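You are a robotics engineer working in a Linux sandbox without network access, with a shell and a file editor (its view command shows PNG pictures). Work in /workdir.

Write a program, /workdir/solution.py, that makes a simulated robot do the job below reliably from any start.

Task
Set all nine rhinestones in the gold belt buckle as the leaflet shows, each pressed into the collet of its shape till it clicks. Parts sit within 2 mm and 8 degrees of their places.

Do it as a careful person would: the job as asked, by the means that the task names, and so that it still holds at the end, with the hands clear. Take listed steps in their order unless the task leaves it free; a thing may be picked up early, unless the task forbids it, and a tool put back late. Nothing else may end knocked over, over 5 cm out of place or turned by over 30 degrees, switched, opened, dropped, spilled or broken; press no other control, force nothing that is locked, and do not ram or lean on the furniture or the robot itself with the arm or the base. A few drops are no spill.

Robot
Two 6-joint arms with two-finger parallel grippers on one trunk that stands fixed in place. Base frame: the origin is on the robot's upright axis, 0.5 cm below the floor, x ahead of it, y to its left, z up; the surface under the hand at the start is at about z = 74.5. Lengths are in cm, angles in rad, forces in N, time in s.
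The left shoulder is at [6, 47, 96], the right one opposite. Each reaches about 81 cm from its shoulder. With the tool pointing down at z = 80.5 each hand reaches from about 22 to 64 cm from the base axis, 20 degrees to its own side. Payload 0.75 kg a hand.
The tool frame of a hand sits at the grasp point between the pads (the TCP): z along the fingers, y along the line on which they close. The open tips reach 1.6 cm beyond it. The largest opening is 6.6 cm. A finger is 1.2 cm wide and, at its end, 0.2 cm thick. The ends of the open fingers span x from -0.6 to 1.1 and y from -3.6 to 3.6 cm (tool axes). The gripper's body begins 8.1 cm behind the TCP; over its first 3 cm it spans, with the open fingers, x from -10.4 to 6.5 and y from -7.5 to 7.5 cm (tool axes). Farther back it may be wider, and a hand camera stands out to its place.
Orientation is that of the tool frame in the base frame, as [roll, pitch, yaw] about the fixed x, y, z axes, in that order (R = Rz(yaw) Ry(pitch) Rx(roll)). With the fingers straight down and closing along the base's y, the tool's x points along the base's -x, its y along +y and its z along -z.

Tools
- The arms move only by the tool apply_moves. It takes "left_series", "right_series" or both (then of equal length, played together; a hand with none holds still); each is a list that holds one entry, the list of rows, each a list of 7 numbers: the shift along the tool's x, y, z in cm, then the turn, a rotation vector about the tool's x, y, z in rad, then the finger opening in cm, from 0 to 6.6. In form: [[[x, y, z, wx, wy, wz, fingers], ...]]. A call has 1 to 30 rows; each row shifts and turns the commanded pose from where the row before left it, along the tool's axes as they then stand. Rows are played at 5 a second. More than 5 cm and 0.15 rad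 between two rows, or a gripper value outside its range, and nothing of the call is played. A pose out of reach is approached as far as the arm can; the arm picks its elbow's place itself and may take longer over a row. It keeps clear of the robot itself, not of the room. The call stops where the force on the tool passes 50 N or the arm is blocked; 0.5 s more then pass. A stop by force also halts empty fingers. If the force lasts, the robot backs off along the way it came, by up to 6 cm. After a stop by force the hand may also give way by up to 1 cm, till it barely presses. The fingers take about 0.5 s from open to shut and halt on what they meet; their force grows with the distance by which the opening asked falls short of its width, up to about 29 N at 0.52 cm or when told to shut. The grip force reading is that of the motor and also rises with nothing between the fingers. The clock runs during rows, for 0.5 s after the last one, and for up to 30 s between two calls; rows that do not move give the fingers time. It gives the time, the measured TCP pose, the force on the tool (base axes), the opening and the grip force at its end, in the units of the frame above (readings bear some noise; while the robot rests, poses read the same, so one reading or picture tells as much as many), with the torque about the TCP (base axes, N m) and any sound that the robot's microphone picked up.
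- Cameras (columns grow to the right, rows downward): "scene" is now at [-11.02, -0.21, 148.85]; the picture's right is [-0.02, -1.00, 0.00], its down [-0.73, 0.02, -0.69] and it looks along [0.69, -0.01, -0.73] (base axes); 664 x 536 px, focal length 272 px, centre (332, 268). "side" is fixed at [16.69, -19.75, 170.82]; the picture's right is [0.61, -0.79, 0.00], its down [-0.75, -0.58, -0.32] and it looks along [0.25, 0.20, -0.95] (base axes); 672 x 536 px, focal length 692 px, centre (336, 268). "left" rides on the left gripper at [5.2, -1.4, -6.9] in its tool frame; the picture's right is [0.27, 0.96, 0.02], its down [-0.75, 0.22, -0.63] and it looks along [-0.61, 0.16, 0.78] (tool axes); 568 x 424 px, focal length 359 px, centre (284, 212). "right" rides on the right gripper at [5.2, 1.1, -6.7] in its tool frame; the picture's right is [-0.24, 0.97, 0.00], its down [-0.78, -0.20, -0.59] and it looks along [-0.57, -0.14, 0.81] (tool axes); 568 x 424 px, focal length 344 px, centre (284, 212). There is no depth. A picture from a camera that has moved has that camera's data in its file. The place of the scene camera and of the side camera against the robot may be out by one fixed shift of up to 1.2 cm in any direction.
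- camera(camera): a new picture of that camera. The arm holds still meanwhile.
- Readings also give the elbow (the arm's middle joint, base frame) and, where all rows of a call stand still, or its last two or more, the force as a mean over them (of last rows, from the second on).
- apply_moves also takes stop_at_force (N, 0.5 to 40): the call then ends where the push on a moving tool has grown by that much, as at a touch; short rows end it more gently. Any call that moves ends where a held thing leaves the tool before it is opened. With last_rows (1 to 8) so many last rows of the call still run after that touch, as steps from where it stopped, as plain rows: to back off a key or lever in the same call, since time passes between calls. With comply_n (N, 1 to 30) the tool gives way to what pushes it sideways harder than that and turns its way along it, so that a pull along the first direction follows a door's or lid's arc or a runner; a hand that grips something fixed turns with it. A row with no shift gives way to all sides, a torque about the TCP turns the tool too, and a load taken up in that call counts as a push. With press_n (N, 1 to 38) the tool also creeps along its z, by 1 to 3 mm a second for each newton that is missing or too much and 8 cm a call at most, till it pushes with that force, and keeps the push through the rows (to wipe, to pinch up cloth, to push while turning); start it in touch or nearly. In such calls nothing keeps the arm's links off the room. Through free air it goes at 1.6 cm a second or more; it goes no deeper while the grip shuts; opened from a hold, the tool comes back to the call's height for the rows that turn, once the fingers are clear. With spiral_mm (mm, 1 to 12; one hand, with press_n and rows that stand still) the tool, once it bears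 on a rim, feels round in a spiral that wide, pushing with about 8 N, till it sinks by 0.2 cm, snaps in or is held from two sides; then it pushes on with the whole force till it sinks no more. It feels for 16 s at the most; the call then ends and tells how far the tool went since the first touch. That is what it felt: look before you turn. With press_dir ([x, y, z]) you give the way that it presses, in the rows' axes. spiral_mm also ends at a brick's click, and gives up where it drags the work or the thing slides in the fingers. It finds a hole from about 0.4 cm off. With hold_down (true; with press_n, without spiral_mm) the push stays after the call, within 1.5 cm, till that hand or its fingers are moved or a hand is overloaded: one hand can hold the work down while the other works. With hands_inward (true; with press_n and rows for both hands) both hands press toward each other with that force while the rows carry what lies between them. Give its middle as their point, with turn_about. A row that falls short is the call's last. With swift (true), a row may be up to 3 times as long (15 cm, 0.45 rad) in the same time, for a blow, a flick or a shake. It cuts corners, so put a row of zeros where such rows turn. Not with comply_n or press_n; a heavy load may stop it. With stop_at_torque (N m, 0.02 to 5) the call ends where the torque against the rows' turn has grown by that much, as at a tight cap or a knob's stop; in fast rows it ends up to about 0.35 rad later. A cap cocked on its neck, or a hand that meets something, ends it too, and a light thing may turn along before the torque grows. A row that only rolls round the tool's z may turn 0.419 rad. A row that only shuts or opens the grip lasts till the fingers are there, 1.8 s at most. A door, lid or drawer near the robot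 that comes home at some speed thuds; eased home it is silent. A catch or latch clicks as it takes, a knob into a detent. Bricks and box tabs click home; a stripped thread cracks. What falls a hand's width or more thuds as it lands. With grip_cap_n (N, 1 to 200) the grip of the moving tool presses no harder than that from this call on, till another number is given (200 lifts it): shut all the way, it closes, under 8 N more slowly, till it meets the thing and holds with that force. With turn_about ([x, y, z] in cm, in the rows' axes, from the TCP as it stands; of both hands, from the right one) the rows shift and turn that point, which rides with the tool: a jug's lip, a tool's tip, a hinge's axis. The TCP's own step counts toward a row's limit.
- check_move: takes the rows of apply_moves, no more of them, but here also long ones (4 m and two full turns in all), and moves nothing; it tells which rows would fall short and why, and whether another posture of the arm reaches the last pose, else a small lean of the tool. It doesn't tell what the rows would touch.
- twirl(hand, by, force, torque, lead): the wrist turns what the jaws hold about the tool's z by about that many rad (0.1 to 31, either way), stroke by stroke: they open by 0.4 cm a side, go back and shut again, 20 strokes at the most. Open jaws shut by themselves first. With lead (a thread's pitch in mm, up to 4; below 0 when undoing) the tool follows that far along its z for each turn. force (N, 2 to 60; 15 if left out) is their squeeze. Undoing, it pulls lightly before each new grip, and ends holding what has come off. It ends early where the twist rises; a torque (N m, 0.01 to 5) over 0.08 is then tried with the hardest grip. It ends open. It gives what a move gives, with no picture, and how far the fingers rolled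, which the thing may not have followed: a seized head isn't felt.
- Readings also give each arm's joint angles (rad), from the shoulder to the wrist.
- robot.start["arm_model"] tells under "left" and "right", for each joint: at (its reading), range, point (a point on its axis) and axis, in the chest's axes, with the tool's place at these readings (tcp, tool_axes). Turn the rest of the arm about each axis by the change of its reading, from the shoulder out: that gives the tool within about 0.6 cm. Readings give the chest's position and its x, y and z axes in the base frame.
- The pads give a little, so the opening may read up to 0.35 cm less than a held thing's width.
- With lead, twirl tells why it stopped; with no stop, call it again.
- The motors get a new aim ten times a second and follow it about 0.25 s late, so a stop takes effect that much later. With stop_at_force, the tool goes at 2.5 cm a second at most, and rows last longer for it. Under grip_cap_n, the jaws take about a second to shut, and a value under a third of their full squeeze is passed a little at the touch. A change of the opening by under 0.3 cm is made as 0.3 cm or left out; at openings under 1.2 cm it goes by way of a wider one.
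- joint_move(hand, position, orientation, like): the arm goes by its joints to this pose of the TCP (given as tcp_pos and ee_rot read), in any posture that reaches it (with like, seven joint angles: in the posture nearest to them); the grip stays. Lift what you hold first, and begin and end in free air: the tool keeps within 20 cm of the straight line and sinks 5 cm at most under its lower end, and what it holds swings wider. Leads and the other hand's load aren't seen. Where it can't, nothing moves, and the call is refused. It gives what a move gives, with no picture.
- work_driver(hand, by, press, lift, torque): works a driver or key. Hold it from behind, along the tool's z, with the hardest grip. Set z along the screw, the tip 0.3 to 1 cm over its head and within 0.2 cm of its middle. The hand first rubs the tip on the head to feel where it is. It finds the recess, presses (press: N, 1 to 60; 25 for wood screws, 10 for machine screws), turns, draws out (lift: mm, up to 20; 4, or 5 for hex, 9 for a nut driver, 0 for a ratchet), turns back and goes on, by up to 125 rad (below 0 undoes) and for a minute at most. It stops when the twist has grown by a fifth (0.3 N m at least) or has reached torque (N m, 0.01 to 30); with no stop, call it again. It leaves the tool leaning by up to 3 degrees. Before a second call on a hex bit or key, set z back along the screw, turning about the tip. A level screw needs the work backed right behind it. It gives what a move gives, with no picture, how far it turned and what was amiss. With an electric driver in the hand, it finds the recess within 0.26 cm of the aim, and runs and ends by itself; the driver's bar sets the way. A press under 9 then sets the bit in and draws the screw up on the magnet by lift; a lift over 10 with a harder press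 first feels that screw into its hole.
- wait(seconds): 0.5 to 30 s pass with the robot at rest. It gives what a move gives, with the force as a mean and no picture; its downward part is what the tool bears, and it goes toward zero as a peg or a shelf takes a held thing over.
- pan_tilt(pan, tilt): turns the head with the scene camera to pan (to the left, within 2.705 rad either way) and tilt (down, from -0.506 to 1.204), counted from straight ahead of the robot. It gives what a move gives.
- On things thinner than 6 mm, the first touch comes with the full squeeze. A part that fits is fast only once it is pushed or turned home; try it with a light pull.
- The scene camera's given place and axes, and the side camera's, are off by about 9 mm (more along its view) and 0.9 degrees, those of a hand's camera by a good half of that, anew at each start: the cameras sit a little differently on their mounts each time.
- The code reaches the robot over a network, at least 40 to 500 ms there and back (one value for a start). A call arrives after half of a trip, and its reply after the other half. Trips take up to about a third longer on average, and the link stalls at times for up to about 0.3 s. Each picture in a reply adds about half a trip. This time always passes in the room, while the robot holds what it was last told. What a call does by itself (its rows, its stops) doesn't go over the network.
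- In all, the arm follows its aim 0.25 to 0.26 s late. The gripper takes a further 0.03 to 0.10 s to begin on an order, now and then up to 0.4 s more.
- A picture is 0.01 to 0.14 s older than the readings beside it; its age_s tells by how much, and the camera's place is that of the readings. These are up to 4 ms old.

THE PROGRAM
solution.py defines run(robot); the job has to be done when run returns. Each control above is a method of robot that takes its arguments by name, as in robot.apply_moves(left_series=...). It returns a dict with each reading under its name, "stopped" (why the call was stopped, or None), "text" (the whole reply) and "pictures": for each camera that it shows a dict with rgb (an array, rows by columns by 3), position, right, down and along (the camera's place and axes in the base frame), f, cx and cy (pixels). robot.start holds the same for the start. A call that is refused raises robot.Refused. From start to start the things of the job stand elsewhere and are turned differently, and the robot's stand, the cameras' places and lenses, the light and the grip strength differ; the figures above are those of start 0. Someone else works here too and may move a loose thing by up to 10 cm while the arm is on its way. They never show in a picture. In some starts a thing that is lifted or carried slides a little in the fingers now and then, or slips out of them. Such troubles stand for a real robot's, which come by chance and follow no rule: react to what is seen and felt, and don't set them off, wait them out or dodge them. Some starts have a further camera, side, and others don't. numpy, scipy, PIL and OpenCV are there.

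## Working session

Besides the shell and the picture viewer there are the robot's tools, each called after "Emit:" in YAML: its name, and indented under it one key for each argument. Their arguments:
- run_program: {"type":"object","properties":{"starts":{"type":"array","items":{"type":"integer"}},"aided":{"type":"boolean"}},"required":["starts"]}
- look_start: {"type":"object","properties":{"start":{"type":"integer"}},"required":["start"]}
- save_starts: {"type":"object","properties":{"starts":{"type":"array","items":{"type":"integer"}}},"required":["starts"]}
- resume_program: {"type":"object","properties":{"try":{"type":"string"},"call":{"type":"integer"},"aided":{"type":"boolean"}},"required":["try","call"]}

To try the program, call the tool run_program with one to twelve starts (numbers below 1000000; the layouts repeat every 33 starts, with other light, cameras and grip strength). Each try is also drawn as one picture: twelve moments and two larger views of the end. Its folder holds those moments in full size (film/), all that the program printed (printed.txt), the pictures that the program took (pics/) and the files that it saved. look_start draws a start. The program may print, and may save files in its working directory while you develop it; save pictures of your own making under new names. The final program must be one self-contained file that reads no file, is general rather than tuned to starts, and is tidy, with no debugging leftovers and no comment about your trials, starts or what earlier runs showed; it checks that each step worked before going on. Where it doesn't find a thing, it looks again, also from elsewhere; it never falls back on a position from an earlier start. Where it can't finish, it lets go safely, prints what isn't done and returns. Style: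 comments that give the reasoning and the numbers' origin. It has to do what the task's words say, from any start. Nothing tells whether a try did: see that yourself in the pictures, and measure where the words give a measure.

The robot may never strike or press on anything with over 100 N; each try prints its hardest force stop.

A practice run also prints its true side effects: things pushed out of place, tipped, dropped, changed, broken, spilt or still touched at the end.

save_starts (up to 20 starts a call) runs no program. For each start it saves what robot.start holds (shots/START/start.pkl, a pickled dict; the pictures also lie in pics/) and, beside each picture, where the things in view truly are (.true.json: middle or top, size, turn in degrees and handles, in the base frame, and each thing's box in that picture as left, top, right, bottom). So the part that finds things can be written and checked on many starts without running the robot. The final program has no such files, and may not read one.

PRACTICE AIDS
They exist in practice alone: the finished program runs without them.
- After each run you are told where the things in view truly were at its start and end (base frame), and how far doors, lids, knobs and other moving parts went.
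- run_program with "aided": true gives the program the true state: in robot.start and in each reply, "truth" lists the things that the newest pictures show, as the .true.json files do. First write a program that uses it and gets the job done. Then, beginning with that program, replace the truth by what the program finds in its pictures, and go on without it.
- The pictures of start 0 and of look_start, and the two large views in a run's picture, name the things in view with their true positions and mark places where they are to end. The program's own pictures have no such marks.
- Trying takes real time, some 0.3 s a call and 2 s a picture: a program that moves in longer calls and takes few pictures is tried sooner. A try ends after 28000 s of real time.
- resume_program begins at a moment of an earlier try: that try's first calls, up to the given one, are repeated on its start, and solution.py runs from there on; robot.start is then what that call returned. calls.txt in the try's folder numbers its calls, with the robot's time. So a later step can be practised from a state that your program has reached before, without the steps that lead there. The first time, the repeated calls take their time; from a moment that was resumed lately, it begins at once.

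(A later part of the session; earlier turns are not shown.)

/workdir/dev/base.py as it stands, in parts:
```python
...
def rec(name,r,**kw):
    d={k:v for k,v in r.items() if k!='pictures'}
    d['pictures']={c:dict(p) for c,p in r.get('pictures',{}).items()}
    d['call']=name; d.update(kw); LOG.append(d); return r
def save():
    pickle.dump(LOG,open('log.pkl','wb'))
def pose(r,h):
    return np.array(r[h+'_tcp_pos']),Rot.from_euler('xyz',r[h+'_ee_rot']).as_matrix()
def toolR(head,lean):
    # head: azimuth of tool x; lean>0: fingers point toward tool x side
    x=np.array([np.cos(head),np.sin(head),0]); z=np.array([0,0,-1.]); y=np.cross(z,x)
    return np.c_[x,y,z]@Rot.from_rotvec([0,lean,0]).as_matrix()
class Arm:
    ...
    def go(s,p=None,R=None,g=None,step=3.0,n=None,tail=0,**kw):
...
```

View /workdir/dev/m.png

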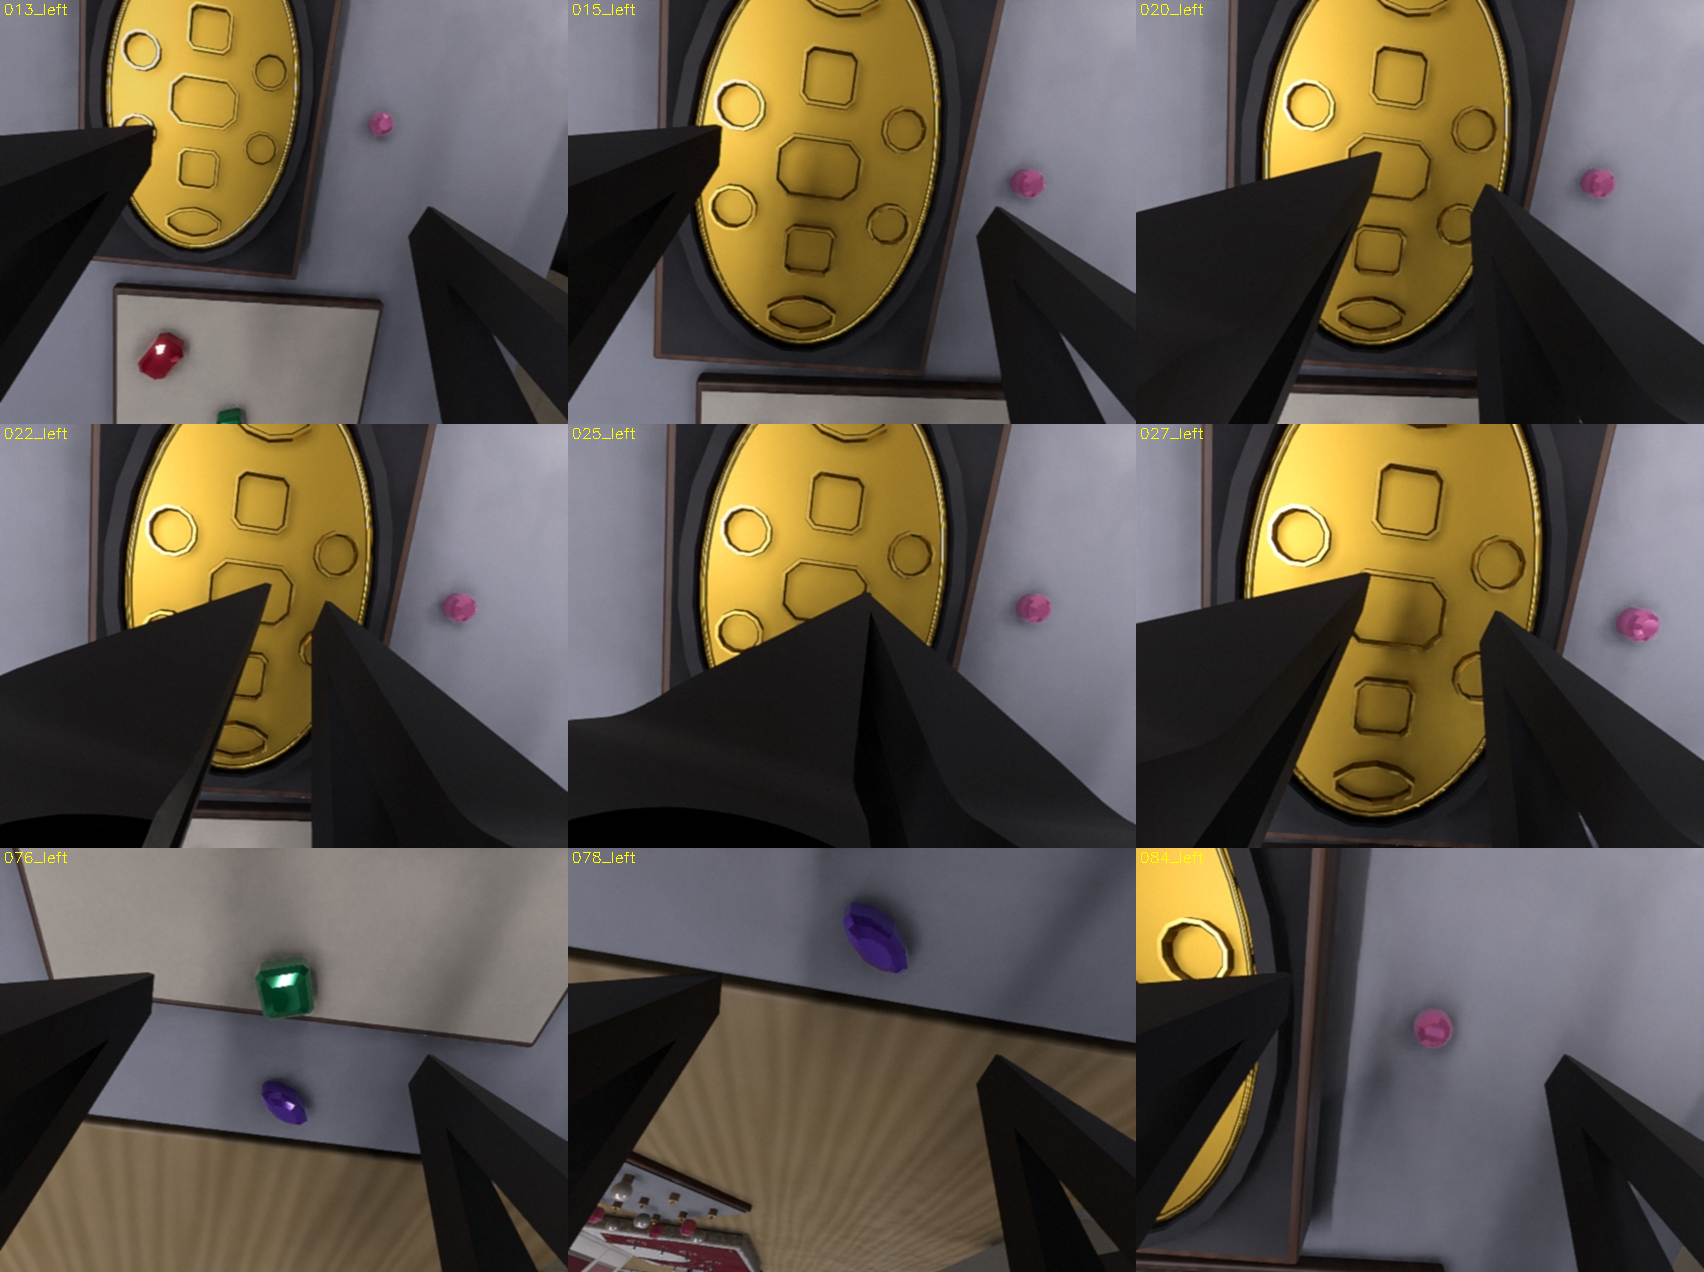

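```bash
cd /workdir; cat > dev/kin.py <<'E'
import numpy as np
from scipy.spatial.transform import Rotation as Rot
np.set_printoptions(precision=3, suppress=True, linewidth=200)
class Kin:
    def __init__(s,start,h):
        m=start['arm_model'][h]; J=[0,1,3,4,5,6]
        s.at=np.array(m['at'])[J]; s.rng=np.array(m['range'])[J]; c=np.array(start['chest position'])
        s.pt=np.array(m['point'])[J]+c; a=np.array(m['axis'])[J]; s.ax=a/np.linalg.norm(a,axis=1)[:,None]
        s.tcp=np.array(m['tcp'])+c; s.R=Rot.from_matrix(np.array(m['tool_axes']).T).as_matrix()
    def fk(s,q,jac=False):
        R=np.eye(3);t=np.zeros(3);A=[];P=[]
        for a,p,d in zip(s.ax,s.pt,q-s.at):
            A.append(R@a);P.append(R@p+t)
            Q=Rot.from_rotvec(a*d).as_matrix(); t=t+R@(p-Q@p); R=R@Q
        p=R@s.tcp+t
        if jac:
            A=np.array(A);P=np.array(P)
            return p,R@s.R,np.r_[np.cross(A,p-P).T,A.T]
        return p,R@s.R
    def ik(s,p,R,q):
        q=np.array(q,float)
        for i in range(20):
            p0,R0,J=s.fk(q,True); q+=np.linalg.solve(J,np.r_[p-p0,Rot.from_matrix(R@R0.T).as_rotvec()])
        return q
E
cat > dev/a1.py <<'E'
import pickle,sys; sys.path.insert(0,'dev')
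from kin import *
L=pickle.load(open('runs/003_start1/log.pkl','rb'))
K=Kin(L[0],'left')
print(np.array(L[0]['arm_model']['left']['tool_axes']),Rot.from_euler('xyz',L[0]['left_ee_rot']).as_matrix())
qp=None
for r in L:
    if r['call']=='move' and r['hand']=='left':
        q=np.array(r['left_joint angles'])[[0,1,3,4,5,6]]
        qm=K.ik(np.array(r['left_tcp_pos']),Rot.from_euler('xyz',r['left_ee_rot']).as_matrix(),q)
        qc=K.ik(r['cp'],r['cR'],q)
        J=K.fk(q,True)[2]
        tau=J.T@np.r_[np.array(r['left_contact_force'])/100,r['left_wrist_torque']]
        print(r['t'],((qc-q)*1000).round(0),'dq',((q-(q if qp is None else qp))*1000).round(0),'tau',tau.round(2),(1000*(qm-q)).round(0)); qp=q
E
python3 dev/a1.py
```

```text
[[-1.     0.004  0.014]
 [ 0.004  1.     0.018]
 [-0.014  0.018 -1.   ]] [[-1.     0.006 -0.014]
 [ 0.006  1.     0.018]
 [ 0.014  0.018 -1.   ]]
0.9 [ 1.  0.  0.  0.  0. -0.] dq [0. 0. 0. 0. 0. 0.] tau [ 0.09  0.26 -0.16  0.05 -0.23  0.06] [ 1.  1. -0.  0.  0.  1.]
1.9 [ 1.  0.  0.  0.  0. -0.] dq [0. 0. 0. 0. 0. 0.] tau [ 0.34  0.16 -0.    0.2  -0.07  0.03] [ 1.  1. -0.  0.  0.  1.]
2.8 [ 1.  0.  0.  0.  0. -0.] dq [0. 0. 0. 0. 0. 0.] tau [ 0.01  0.02 -0.29  0.02 -0.18  0.09] [ 1.  1. -0.  0.  0.  1.]
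8.2 [  4.  -1.   2. -15.   3.   0.] dq [-586. -475.  543.    2.  -75. -583.] tau [ 0.05  0.01 -0.73  0.13 -0.43  0.06] [ 1.  2.  1.  2. -0.  0.]
12.9 [ 4.  2. -2. -1. -3.  5.] dq [ 536.  777. -625.    0. -164.  536.] tau [ 0.15  0.54  1.63  0.01  1.01 -0.05] [-1.  1.  0. -1.  1. -1.]
16.1 [ 3. -3.  2.  1. -4.  7.] dq [   1.    4.   -3.   -2.    0. 1569.] tau [-0.4  -0.27  0.03 -0.14  0.13 -0.02] [ 1. -0. -2. -1.  1.  2.]
17.8 [ -9.  -0.   5.  14. -17. -17.] dq [ -43.  235. -114.  326. -374. -182.] tau [ 0.08  0.26  1.52 -0.16  1.15  0.01] [-0.  0.  2.  1. -1.  1.]
19.6 [ -7.   2.  -2.   6.  -8. -13.] dq [ -14.  201. -200.   11.   -2.  -15.] tau [ 0.32  0.55  1.77 -0.11  1.31  0.03] [-1.  2. -2.  1.  2. -3.]
21.7 [ -5.  -1.   2.  -1. -10.  -6.] dq [-2.  3. -4.  7.  2. -7.] tau [0.95 0.15 1.38 0.09 1.19 0.02] [-0.  2. -2. -1.  3. -0.]
23.7 [-5. -1.  2.  3. -8. -6.] dq [ 0.  0.  0. -4. -2.  0.] tau [-0.23  0.37  1.05 -0.23  0.81 -0.04] [-1.  1. -0.  0.  2. -1.]
25.9 [ -5.  -3.   5.   1. -14.  -6.] dq [ 0.  2. -3.  2.  6.  0.] tau [-0.01  0.48  1.54 -0.12  1.12  0.04] [-1.  0. -0.  3. -0. -2.]
28.0 [-5. -3.  5.  8. -8. -7.] dq [ 0.  0.  0. -7. -6.  1.] tau [ 0.33 -0.28  0.02  0.08  0.2  -0.05] [-1.  0.  1.  1. -2. -1.]
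29.9 [-5.  2.  9.  1. -6. -2.] dq [  0.  40.  14.  21. -61. -31.] tau [ 0.15 -0.87 -0.48  0.12 -0.01 -0.  ] [-1.  0. -0. -0.  1. -0.]
31.3 [-7.  1.  3.  3. -6. -2.] dq [ 0.  4.  0. -2.  4.  0.] tau [ 0.49 -0.3   0.83  0.04  0.84 -0.02] [-0.  1. -1. -1.  2.  0.]
32.2 [-6.  1. -3.  2. -4. -2.] dq [-2.  3.  0.  0.  1.  0.] tau [ 0.9   1.09  1.95  0.    1.27 -0.01] [ 1. -1.  1. -0. -0.  0.]
33.2 [-5.  0.  2.  3. -7. -2.] dq [ -2.   4. -11.  -1.   6.   0.] tau [0.92 0.49 1.52 0.11 1.17 0.04] [ 2. -0. -0. -1.  0.  2.]
34.2 [-6. -2.  4.  3. -9. -3.] dq [ 0.  5. -8.  0.  5.  0.] tau [ 0.7   0.64  1.97 -0.03  1.47 -0.01] [ 0.  0. -1. -1. -1.  2.]
35.1 [ -7.  -2.   9.   4. -11.  -5.] dq [ -1.   3. -11.  -2.   5.   2.] tau [ 0.31  0.53  1.73 -0.14  1.29 -0.06] [-1.  2. -1. -0.  0.  0.]
36.1 [-6. -1.  3.  4. -9. -5.] dq [-2.  2.  0.  0.  2.  0.] tau [ 0.43  0.33  1.33 -0.03  1.04 -0.03] [-0. -1. -0.  0. -1. -1.]
37.1 [ -5.  -4.   9.   4. -13.  -5.] dq [0. 0. 0. 0. 0. 0.] tau [-0.24  0.62  0.64 -0.18  0.32 -0.08] [-0. -0. -1.  0. -1. -1.]
38.0 [ -3.  -7.  15.   5. -11.  -5.] dq [ 0.  0.  0.  0. -5.  0.] tau [-0.12 -0.5  -0.71  0.05 -0.38 -0.04] [-0. -1.  0.  1. -2. -2.]
39.0 [ -2. -10.  21.   5. -12.  -4.] dq [ 0.  0.  0.  0. -2.  0.] tau [ 0.14 -1.1  -1.25  0.16 -0.6  -0.04] [ 0. -1.  1. -1. -2.  1.]
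40.0 [ -1. -13.  16.   5. -10.  -4.] dq [ 0.  0. 11.  0. -5.  0.] tau [-0.28 -0.74 -1.22  0.02 -0.74 -0.05] [ 0.  0. -1. -0. -0.  1.]
40.9 [  0. -16.  17.   6. -11.  -4.] dq [ 0.  0.  5.  0. -2.  0.] tau [-0.07  0.35 -0.64 -0.   -0.65 -0.04] [ 0.  0. -0. -0. -1.  1.]
41.9 [  2. -19.  14.   6. -11.  -4.] dq [ 0.  0.  9.  0. -4.  0.] tau [-0.28  0.09 -0.91 -0.01 -0.81 -0.03] [-0. -0. -0. -0. -1. -1.]
42.9 [  0. -22.  18.   7. -12.  -7.] dq [ 0.  0.  1.  0. -1.  0.] tau [-0.54 -0.43 -1.38 -0.03 -1.02 -0.03] [-1.  0. -0.  1. -0. -0.]
43.8 [ -1. -25.  13.   6. -10.  -9.] dq [ 0.  0. 11.  2. -4.  0.] tau [ 0.09  0.25 -1.23  0.15 -1.11  0.03] [ 1. -1.  2. -1. -2.  1.]
44.8 [ -2. -27.  18.   8. -12. -12.] dq [0. 0. 0. 0. 0. 0.] tau [-0.31 -0.11 -1.47  0.05 -1.2  -0.01] [ 1. -1.  2. -1. -2.  1.]
45.8 [ -4. -27.  16.   8. -11. -15.] dq [ 0. -3.  8.  1. -3.  0.] tau [-0.34 -0.32 -1.62  0.05 -1.26  0.01] [ 0.  1. -2.  0.  2.  1.]
46.8 [ -5. -28.  17.   9. -13. -15.] dq [ 0. -2.  4.  0.  0. -2.] tau [-0.55 -0.19 -1.62  0.06 -1.3   0.01] [-0.  0. -2.  2.  0. -1.]
47.7 [ -6. -25.  16.   8.  -9. -14.] dq [ 0. -5.  7.  2. -6. -4.] tau [-0.37  0.12 -1.38  0.06 -1.22  0.05] [ 0.  0.  1.  0.  1. -0.]
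48.7 [ -5. -23.   8.   7.  -7. -11.] dq [0. 0. 2. 0. 0. 0.] tau [-0.25  0.76 -0.06 -0.07 -0.37  0.02] [ 0. -0. -0.  1.  0. -0.]
49.7 [ -4. -20.   3.   6.  -5.  -9.] dq [0. 0. 0. 0. 0. 0.] tau [ 0.4   0.62  0.33  0.02  0.02 -0.  ] [ 0. -0. -0.  1.  0. -1.]
50.6 [ -2. -17.  -1.   5.  -5.  -6.] dq [ 0.  0. -2.  0.  2.  0.] tau [ 0.37  1.22  1.22 -0.07  0.56 -0.  ] [ 0. -1.  1.  0. -0.  0.]
51.6 [ -1. -15.   1.   3.  -8.  -3.] dq [ 0.  0. -7.  0.  5.  0.] tau [ 0.05  1.09  1.24 -0.19  0.59 -0.03] [-0. -1.  1.  0. -0. -2.]
52.6 [  0. -12.   0.   4.  -8.  -3.] dq [ 0.  0. -5. -2.  2.  2.] tau [ 0.16  1.54  1.61 -0.21  0.74 -0.06] [-0.  0. -1.  1.  1.  0.]
53.5 [  2.  -9.   4.   3. -10.  -2.] dq [ 0.  0. -9.  0.  4.  2.] tau [ 0.18  0.14  0.98 -0.06  0.78 -0.04] [-0.  0. -0.  0. -0. -0.]
54.5 [  2. -11.   3.   4.  -9.  -3.] dq [ 0.  0.  0. -1.  1.  2.] tau [ 0.07  0.18  0.81 -0.04  0.61 -0.01] [-0. -0.  1.  1. -1. -1.]
55.5 [  2. -12.   5.   3. -11.  -3.] dq [ 0.  0. -2.  0.  4.  0.] tau [ 0.31  0.92  1.41 -0.14  0.83 -0.06] [ 0. -2.  3.  0. -3.  0.]
56.4 [  2. -14.   5.   3.  -9.  -3.] dq [0. 0. 0. 0. 0. 1.] tau [ 0.18  0.42  0.48 -0.05  0.25 -0.04] [-0. -2.  2.  0. -3. -1.]
57.4 [  2. -15.   4.   2.  -7.  -4.] dq [0. 0. 0. 0. 0. 2.] tau [ 0.2   1.01  0.88 -0.06  0.35 -0.04] [-0.  0. -1. -1.  2. -2.]
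58.4 [  2. -17.   4.   4.  -7.  -3.] dq [ 0.  0.  0. -2.  2.  0.] tau [-0.11  0.99  0.76 -0.15  0.24 -0.05] [ 0. -2.  2.  1. -3. -0.]
59.3 [  2. -19.   3.   3.  -5.  -2.] dq [0. 0. 0. 0. 0. 0.] tau [-0.54  0.57  0.31 -0.19 -0.   -0.05] [ 0.  0. -1. -0.  2.  1.]
60.3 [  2. -17.   4.   4.  -7.  -3.] dq [0. 0. 0. 0. 0. 0.] tau [-0.72  1.09  0.51 -0.29 -0.08 -0.04] [ 0.  0. -1. -0.  2.  1.]
61.3 [  2. -15.   4.   4.  -9.  -4.] dq [0. 0. 0. 0. 0. 0.] tau [-0.01  0.76  0.23 -0.04 -0.09 -0.02] [ 0.  0. -1. -0.  2.  1.]
62.2 [  2. -14.   5.   5. -11.  -5.] dq [0. 0. 0. 0. 0. 0.] tau [-0.22 -0.18 -0.39 -0.02 -0.23  0.  ] [ 0. -1.  2.  1. -3. -0.]
63.2 [  2. -12.   5.   5. -11.  -6.] dq [ 0.  0.  0.  0. -2.  0.] tau [ 0.12  0.95  0.46 -0.1   0.05 -0.04] [-0. -1.  0.  1.  0.  0.]
64.2 [  2. -11.   5.   6. -11.  -6.] dq [ 0.  0.  0.  0. -2.  0.] tau [-0.15  0.33  0.55 -0.1   0.37 -0.02] [ 0. -0. -0.  0.  0.  1.]
65.1 [  2.  -9.   6.   6. -13.  -7.] dq [0. 0. 0. 0. 0. 0.] tau [-0.44  0.28  0.69 -0.19  0.48 -0.  ] [ 0. -0. -0.  0.  0.  1.]
67.4 [ -3. -13.   5.   1.  -4. -10.] dq [-241. -348.  566.  125. -115. -366.] tau [-0.15  0.01 -1.2   0.12 -0.77  0.02] [ 0. -0.  1.  0. -1.  1.]
68.8 [ -3.  10.   6.  -0. -11. -10.] dq [  0.  35.  12.  34. -56. -47.] tau [ 0.49 -0.87 -0.6   0.27  0.01  0.04] [ 0. -1.  0.  1. -1. -0.]
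70.6 [  2. -12.   6. -15.   2.   7.] dq [ 131.  -80.  127. -494.  100.  464.] tau [-0.26  0.59 -1.04 -0.09 -0.92 -0.05] [ 1. -0.  1. -1. -2.  1.]
72.4 [  6.   4.   9. -18.  -0.  15.] dq [  23.   -2.   56. -271.  139.  187.] tau [ 0.07  0.1  -0.4  -0.02 -0.34 -0.04] [-0.  0.  1. -1. -0. -2.]
74.1 [  1. -12. -11.  -5.   6. -11.] dq [   5. -160.  -45.   16.  227.  -41.] tau [-0.2   0.91  0.58  0.03 -0.11  0.06] [ 0.  1.  0. -0.  1. -1.]
76.9 [  7.   4.  -2.   8. -17.   2.] dq [ 258.  302. -557.  433. -185.   70.] tau [ 0.22  0.57  1.37 -0.14  0.93 -0.09] [ 1.  1. -1. -2.  0.  2.]
78.3 [  7.   4.  15.   5. -14. -11.] dq [   0.  132.   58.   36. -206.  -42.] tau [ 0.15 -0.54 -0.16  0.06  0.1   0.03] [-0.  0. -0.  0. -1. -1.]
```

```bash
cd /workdir; python3 - <<'E'
import cv2,numpy as np
d='runs/003_start1/pics/'
a=cv2.imread(d+'015_left.png')[0:370,90:400]; a=cv2.resize(a,None,fx=3,fy=3,interpolation=cv2.INTER_CUBIC)
def c(f,x,y,r=46): return cv2.resize(cv2.getRectSubPix(cv2.imread(d+f),(2*r,2*r),(x,y)),(370,370),interpolation=cv2.INTER_CUBIC)
b=np.vstack([np.hstack([c('076_left.png',285,140),c('078_left.png',308,90)]),np.hstack([c('084_left.png',297,180,30),c('084_left.png',60,103)]),np.hstack([c('027_left.png',502,200,30),c('013_left.png',162,356,36)])])
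cv2.imwrite('dev/m.png',np.hstack([a,b]))
E
```

```text
(no output)
```

View /workdir/dev/m.png

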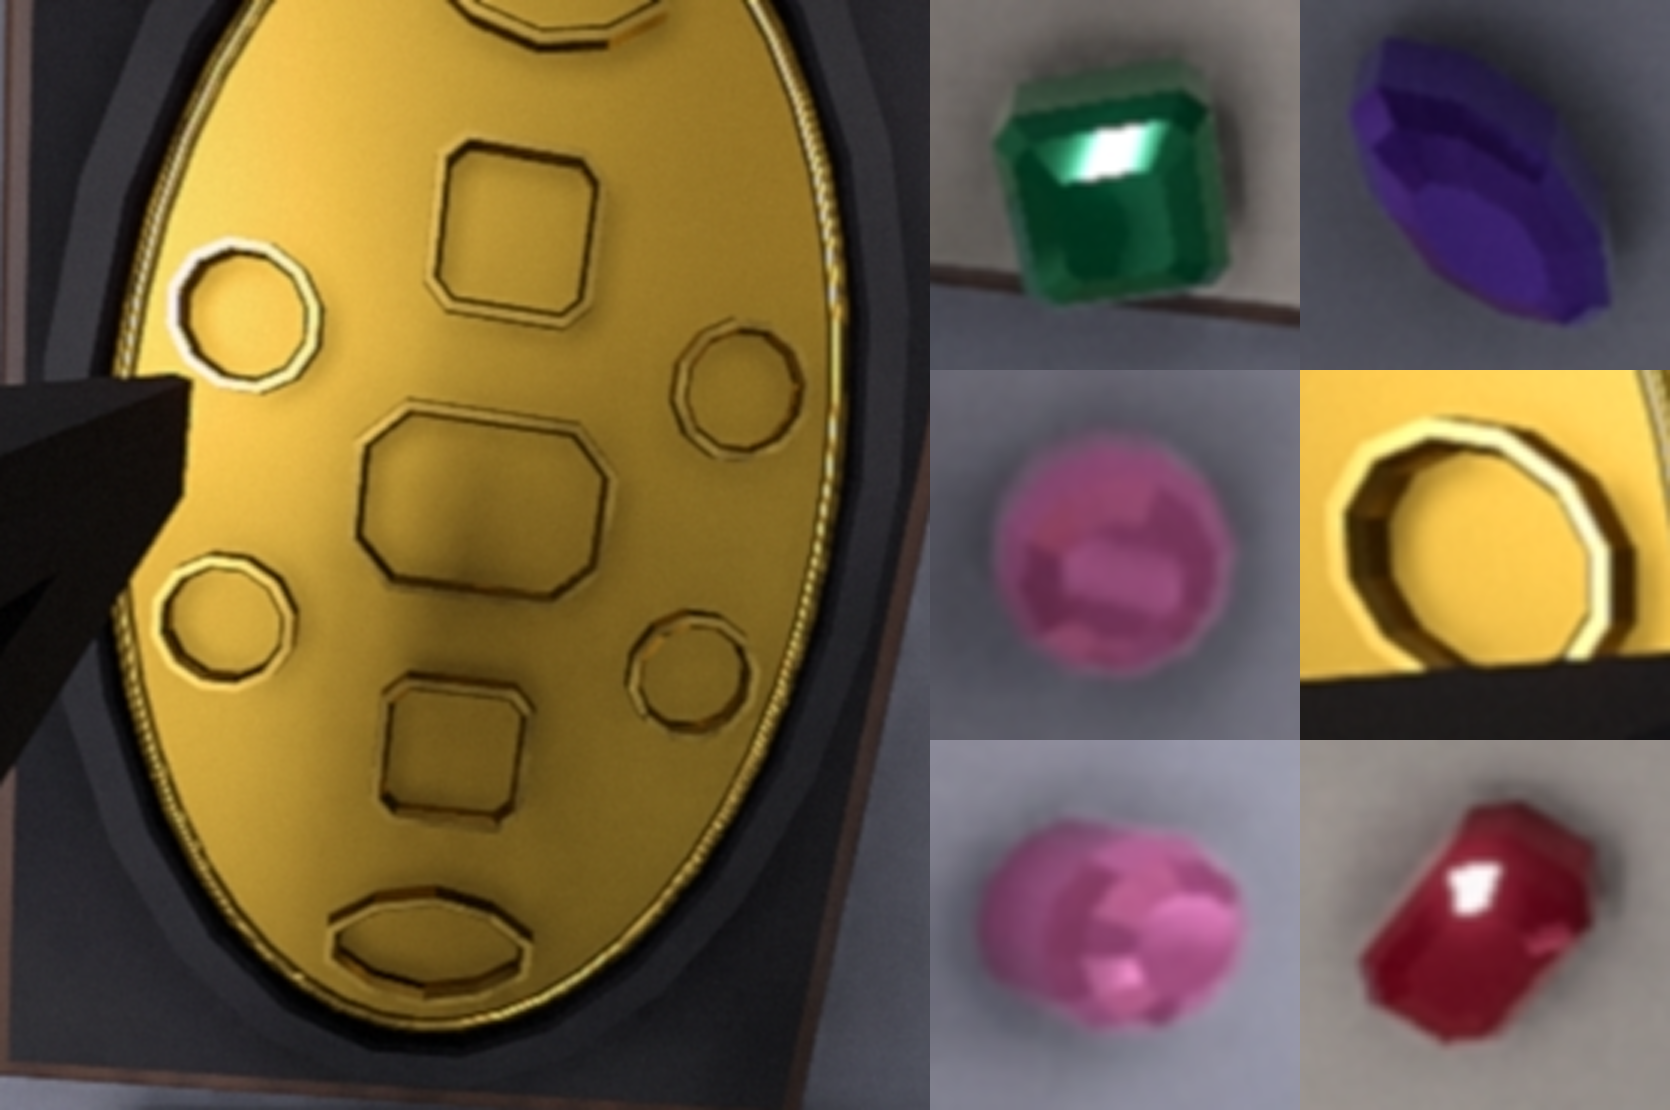

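```bash
cd /workdir; cat >> dev/base.py <<'E'
SIDE={'left':1,'right':-1}
CT=np.array([[0,0,1],[0,1,0],[-1,0,0.]])
def rx(a): c,s=np.cos(a),np.sin(a); return np.array([[1,0,0],[0,c,-s],[0,s,c]])
def ry(a): c,s=np.cos(a),np.sin(a); return np.array([[c,0,s],[0,1,0],[-s,0,c]])
def rz(a): c,s=np.cos(a),np.sin(a); return np.array([[c,-s,0],[s,c,0],[0,0,1]])
UP,FO,HA,OFF=30.58,30.0,20.0,0.1957
def fk(h,q):
    A=rz(q[0]); F=A@ry(q[1]+q[2]-np.pi/2); R=F@rx(q[3])@ry(q[4])@rx(q[5])@CT
    return np.array([6,47*SIDE[h],96.])+UP*A@ry(q[1]+OFF)[:,2]+FO*F[:,0]+HA*R[:,2],R
def ik(h,p,R):
    w=p-HA*R[:,2]-[6,47*SIDE[h],96.]; d=np.linalg.norm(w)
    c=(d*d-UP*UP-FO*FO)/(2*UP*FO)
    if abs(c)>1: return None
    b=np.arccos(c); q0=np.arctan2(w[1],w[0])
    q1=np.arccos(w[2]/d)-np.arctan2(FO*np.sin(b),UP+FO*c)-OFF; q2=b+OFF
    M=(rz(q0)@ry(q1+q2-np.pi/2)).T@R@CT.T
    return np.array([q0,q1,q2,np.arctan2(M[1,0],-M[2,0]),np.arccos(M[0,0]),np.arctan2(M[0,1],M[0,2])])
def ok(q): return q is not None and q[1]<1.17 and q[2]>0.45 and 0.25<q[4]<2.15 and abs(q[5])<2.95 and abs(q[3])<1.5
def jgo(A,p,R,g=None):
    q0=ik(A.h,A.cp,A.cR);q1=ik(A.h,np.array(p,float),R); g=A.g if g is None else g
    n=int(np.ceil(max(np.abs(q1-q0)[3:].sum()/0.12+np.abs(q1-q0)[:3].sum()/0.1,np.linalg.norm(p-A.cp)/3,1)))
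    rows=[]
    for i in range(n): rows+=A.rows(*fk(A.h,q0+(q1-q0)*(i+1)/n),g,step=4.9)
    for i in range(0,len(rows),30):
        r=rec('move',A.robot.apply_moves(**{A.h+'_series':[rows[i:i+30]]}),cp=A.cp.copy(),cR=A.cR.copy(),hand=A.h)
        if r['stopped']: print('STOP',r['stopped'])
    A.p,A.R=pose(r,A.h);A.r=r
    return r
def find(tr,name): return [t for t in tr if name in t['name']]
def snap(A,cam=None,**kw):
    return rec('cam',A.robot.camera(camera=cam or A.h),hand=A.h,p=A.p,R=A.R,g=A.r[A.h+'_opening'],q=A.r[A.h+'_joint angles'],cp=A.cp.copy(),cR=A.cR.copy(),**kw)
E
cat > dev/e2.py <<'E'
def run(robot):
    try: main(robot)
    finally: save()
def main(robot):
    rec('start',robot.start); rng=np.random.default_rng(1)
    arms={h:Arm(robot,h) for h in SIDE}
    for h,A in arms.items(): A.go([30,42*SIDE[h],105])
    robot.pan_tilt(pan=0,tilt=0.9); tr=snap(arms['left'],'scene')['truth']
    b=np.array(find(tr,'buckle')[0]['centre'])
    for h,A in arms.items():
        n=0; P=[]
        while len(P)<22:
            R=Rot.from_rotvec([*rng.normal(0,.3,2),0]).as_matrix()@toolR(rng.uniform(-np.pi,np.pi),0)
            d=rng.uniform(4,16); v=R@np.array([-.5,0,.86])
            p=b+[*rng.normal(0,2,2),0]-d*v
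            if p[2]<b[2]+5 or R[2,2]>-0.85 or p[0]>b[0]+2 or not ok(ik(h,p,R)): continue
            P.append((ik(h,p,R)[5],p,R))
        P.sort(key=lambda x:x[0])
        jgo(A,np.array([b[0]-10,b[1]+10*SIDE[h],95]),P[0][2])
        for _,p,R in P:
            jgo(A,p,R); A.go(); snap(A,tag='buckle')
        jgo(A,np.array([b[0]-10,b[1]+10*SIDE[h],92]),toolR(np.pi,0))
        first=True
        for t in find(tr,'rhinestone'):
            c=np.array(t['centre'])
            if c[1]*SIDE[h]<-3 or c[0]>48: continue
            for head,lean,up in ((np.pi,-.35,3.6),(-SIDE[h]*np.pi/2,.35,4),(np.pi*(1-.3*SIDE[h]),0,3.6)):
                R=toolR(head,lean); v=R@np.array([-.5,0,.86]); p=c-v*up/-v[2]
                if not ok(ik(h,p,R)) or not ok(ik(h,p+[0,0,7],R)): continue
                jgo(A,p+[0,0,7],R); A.go(p,tail=2); snap(A,tag=t['name'])
                if first:
                    first=False
                    for g in (5,4,3,2,1.3,0,6.6): A.go(g=g,tail=2); snap(A,tag='fingers')
                A.go(p+[0,0,7])
        jgo(A,np.array([30,42*SIDE[h],105.]),toolR(np.pi,0))
    L,Rr=arms['left'],arms['right']
    jgo(Rr,np.array([30,-6,106.]),toolR(-np.pi/2,-0.9))
    for head in (np.pi,np.pi/2,-np.pi/2):
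        jgo(L,np.array([30,13,98.]),toolR(head,0),g=2); L.go(); snap(L,'right',tag='gripper'); snap(L,'scene',tag='gripper');
        if 'side' in robot.start['pictures']: snap(L,'side',tag='gripper')
E
cat dev/base.py dev/e2.py > solution.py; python3 -c "
exec(open('dev/base.py').read())
import pickle
L=pickle.load(open('runs/003_start1/log.pkl','rb'))
for r in L[:14]:
  for h in SIDE:
    if h+'_tcp_pos' in r: print(h,ik(h,*pose(r,h)),r[h+'_joint angles'])
print(ik('right',np.array([30,-6,106.]),toolR(-np.pi/2,-0.9)))
" | tail -7
```

```text
left [-0.828  0.435  1.327  0.002  1.384 -2.396] [0.827, 0.435, 0.0, 1.33, 0.0, 1.381, 2.393]
right [ 0.285 -0.349  1.969  0.001  1.539  0.281] [0.284, -0.349, 0.0, 1.97, 0.002, 1.539, 0.281]
left [-0.784  0.67   1.217 -0.326  1.007 -2.214] [0.784, 0.67, 0.0, 1.216, 0.326, 1.007, 2.211]
right [ 0.285 -0.349  1.969  0.001  1.539  0.281] [0.284, -0.349, 0.0, 1.97, 0.002, 1.539, 0.281]
left [-0.769  0.873  1.013 -0.337  1.008 -2.195] [0.77, 0.871, 0.0, 1.016, 0.337, 1.005, 2.196]
right [ 0.285 -0.349  1.969  0.001  1.539  0.281] [0.284, -0.349, 0.0, 1.97, 0.002, 1.539, 0.281]
[ 0.812 -0.003  1.829  0.866  0.785 -1.226]
```

Emit:
run_program:
  starts: [6,9]
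  aided: true

```text
start 6: the program crashed; ended at 7 s after 4 calls; force stops 0; side effects: none; picture: runs/004_start6/film.png
truly, at the start (base frame, cm): oblong red rhinestone middle [38.9, -11.8, 74.1], turned 120.0 degrees; square green rhinestone middle [39.6, -1.1, 74.1], turned -134.0 degrees; square green rhinestone middle [46.0, 24.7, 74.1], turned 33.0 degrees; pointed purple rhinestone middle [35.5, -6.2, 74.1], turned -13.0 degrees; pointed purple rhinestone middle [34.0, 3.6, 74.1], turned -20.0 degrees; round pink rhinestone middle [58.8, -8.9, 74.1], turned 1.0 degrees; round pink rhinestone middle [50.3, -16.7, 75.0], turned 101.0 degrees; round pink rhinestone middle [37.7, 6.8, 74.1], turned 9.0 degrees; round pink rhinestone middle [57.1, 6.3, 74.1], turned -98.0 degrees; stone board middle [46.5, 16.7, 73.9], turned -87.0 degrees; gold belt buckle middle [48.8, -1.3, 76.2], turned -84.0 degrees; stone board middle [50.0, -21.6, 73.9], turned -85.0 degrees; leaflet middle [71.3, 4.5, 86.4], turned -78.0 degrees; red barrel bead middle [46.2, -36.6, 75.5], turned -34.0 degrees; gold spacer bead middle [43.5, -40.6, 74.8], turned -34.0 degrees; faceted pink bead middle [40.9, -44.5, 75.2], turned -34.0 degrees
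truly, at the end (base frame, cm): oblong red rhinestone middle [38.9, -11.8, 74.1], turned 120.0 degrees; square green rhinestone middle [39.6, -1.1, 74.1], turned -134.0 degrees; square green rhinestone middle [46.0, 24.7, 74.1], turned 33.0 degrees; pointed purple rhinestone middle [35.5, -6.2, 74.1], turned -13.0 degrees; pointed purple rhinestone middle [34.0, 3.6, 74.1], turned -20.0 degrees; round pink rhinestone middle [58.8, -8.9, 74.1], turned 1.0 degrees; round pink rhinestone middle [50.3, -16.7, 75.0], turned 101.0 degrees; round pink rhinestone middle [37.7, 6.8, 74.1], turned 9.0 degrees; round pink rhinestone middle [57.1, 6.3, 74.1], turned -98.0 degrees; faceted pink bead middle [40.9, -44.5, 75.2], turned -34.0 degrees; gold spacer bead middle [43.5, -40.6, 74.8], turned -34.0 degrees; round cream bead middle [45.0, -47.3, 75.1], turned -34.0 degrees; red barrel bead middle [46.2, -36.6, 75.5], turned -34.0 degrees; bead board middle [45.6, -41.9, 73.9], turned -34.0 degrees; gold spacer bead middle [47.7, -43.3, 74.8], turned -34.0 degrees; faceted blue bead middle [50.3, -39.3, 75.2], turned -34.0 degrees
left t 2.7 cmd [ 30.  42. 105.] err [ 0.16 -0.28 -0.08] rot [-0.803 -0.342  0.125] F [2.8, 0.3, 1.4] q [0.216, -0.36, 0.0, 1.974, -0.002, 1.541, 0.213] None []
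right t 5.6 cmd [ 30. -42. 105.] err [-0.07  0.35 -0.18] rot [ 0.861 -0.225 -0.068] F [2.2, 0.4, 1.1] q [0.222, -0.367, 0.0, 1.983, -0.002, 1.539, 0.216] None []
Traceback (most recent call last):
  File "solution.py", line 68, in run
    try: main(robot)
         ~~~~^^^^^^^
  File "solution.py", line 75, in main
    b=np.array(find(tr,'buckle')[0]['centre'])
               ~~~~~~~~~~~~~~~~~^^^
IndexError: list index out of range

start 9: the program crashed; ended at 7 s after 4 calls; force stops 0; side effects: none; picture: runs/004_start9/film.png
truly, at the start (base frame, cm): oblong red rhinestone middle [30.1, 18.3, 73.7], turned -151.0 degrees; square green rhinestone middle [30.7, -5.7, 73.7], turned -179.0 degrees; square green rhinestone middle [53.2, 14.1, 73.7], turned -130.0 degrees; pointed purple rhinestone middle [44.9, 36.0, 74.7], turned 77.0 degrees; pointed purple rhinestone middle [34.6, -6.6, 74.7], turned -116.0 degrees; round pink rhinestone middle [37.8, -12.9, 74.7], turned -4.0 degrees; round pink rhinestone middle [56.3, -1.8, 73.7], turned -31.0 degrees; round pink rhinestone middle [31.7, 11.2, 73.7], turned 47.0 degrees; round pink rhinestone middle [56.9, -7.1, 73.7], turned -131.0 degrees; gold belt buckle middle [43.5, 10.9, 75.8], turned -77.0 degrees; stone board middle [40.0, 33.2, 73.6], turned 118.0 degrees; stone board middle [42.6, -7.3, 73.6], turned 100.0 degrees; leaflet middle [68.0, 16.3, 85.4], turned -80.0 degrees; red barrel bead middle [50.2, -23.0, 75.0], turned -47.0 degrees; gold spacer bead middle [46.8, -26.2, 74.4], turned -47.0 degrees; bead board middle [48.4, -28.0, 73.6], turned -47.0 degrees
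truly, at the end (base frame, cm): oblong red rhinestone middle [30.1, 18.3, 73.7], turned -151.0 degrees; square green rhinestone middle [30.7, -5.7, 73.7], turned -179.0 degrees; square green rhinestone middle [53.2, 14.1, 73.7], turned -130.0 degrees; pointed purple rhinestone middle [44.9, 36.0, 74.7], turned 77.0 degrees; pointed purple rhinestone middle [34.6, -6.6, 74.7], turned -116.0 degrees; round pink rhinestone middle [37.8, -12.9, 74.7], turned -4.0 degrees; round pink rhinestone middle [56.3, -1.8, 73.7], turned -31.0 degrees; round pink rhinestone middle [31.7, 11.2, 73.7], turned 47.0 degrees; round pink rhinestone middle [56.9, -7.1, 73.7], turned -131.0 degrees; stone board middle [40.0, 33.2, 73.6], turned 118.0 degrees; faceted pink bead middle [43.4, -29.4, 74.8], turned -47.0 degrees; round cream bead middle [46.7, -32.9, 74.7], turned -47.0 degrees; bare gold stem middle [54.5, -46.1, 82.7], turned -77.0 degrees; gold spacer bead middle [46.8, -26.2, 74.4], turned -47.0 degrees; gold spacer bead middle [50.1, -29.7, 74.4], turned -47.0 degrees; bead board middle [48.4, -28.0, 73.6], turned -47.0 degrees
left t 2.6 cmd [ 30.  42. 105.] err [ 0.13 -0.25 -0.11] rot [-0.802  0.115  0.136] F [2.2, -1.0, 1.0] q [0.215, -0.36, 0.0, 1.976, 0.0, 1.541, 0.215] None []
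right t 5.7 cmd [ 30. -42. 105.] err [-0.01  0.07 -0.3 ] rot [ 0.744  0.233 -0.182] F [3.4, 0.0, 1.0] q [0.211, -0.363, 0.0, 1.984, -0.003, 1.538, 0.206] None []
Traceback (most recent call last):
  File "solution.py", line 68, in run
    try: main(robot)
         ~~~~^^^^^^^
  File "solution.py", line 75, in main
    b=np.array(find(tr,'buckle')[0]['centre'])
               ~~~~~~~~~~~~~~~~~^^^
IndexError: list index out of range
```

```bash
cd /workdir; sed -i "s/tr=snap(arms\['left'\],'scene')\['truth'\]/snap(arms['left'],'scene'); tr=robot.start['truth']/" dev/e2.py; cat dev/base.py dev/e2.py > solution.py; python3 -c "
import pickle
L=pickle.load(open('runs/004_start6/log.pkl','rb'))
for r in L: print(r['call'],[t['name'] for t in r['truth'] if 'rhine' not in t['name']])"
```

```text
start ['stone board', 'gold belt buckle', 'stone board', 'leaflet', 'red barrel bead', 'gold spacer bead', 'faceted pink bead']
move ['gold belt buckle', 'stone board', 'red barrel bead', 'gold spacer bead', 'stone board', 'faceted pink bead', 'bead board']
move ['faceted pink bead', 'gold spacer bead', 'round cream bead', 'red barrel bead', 'bead board', 'gold spacer bead', 'bare gold stem']
cam ['faceted pink bead', 'gold spacer bead', 'round cream bead', 'red barrel bead', 'bead board', 'gold spacer bead', 'bare gold stem']
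```

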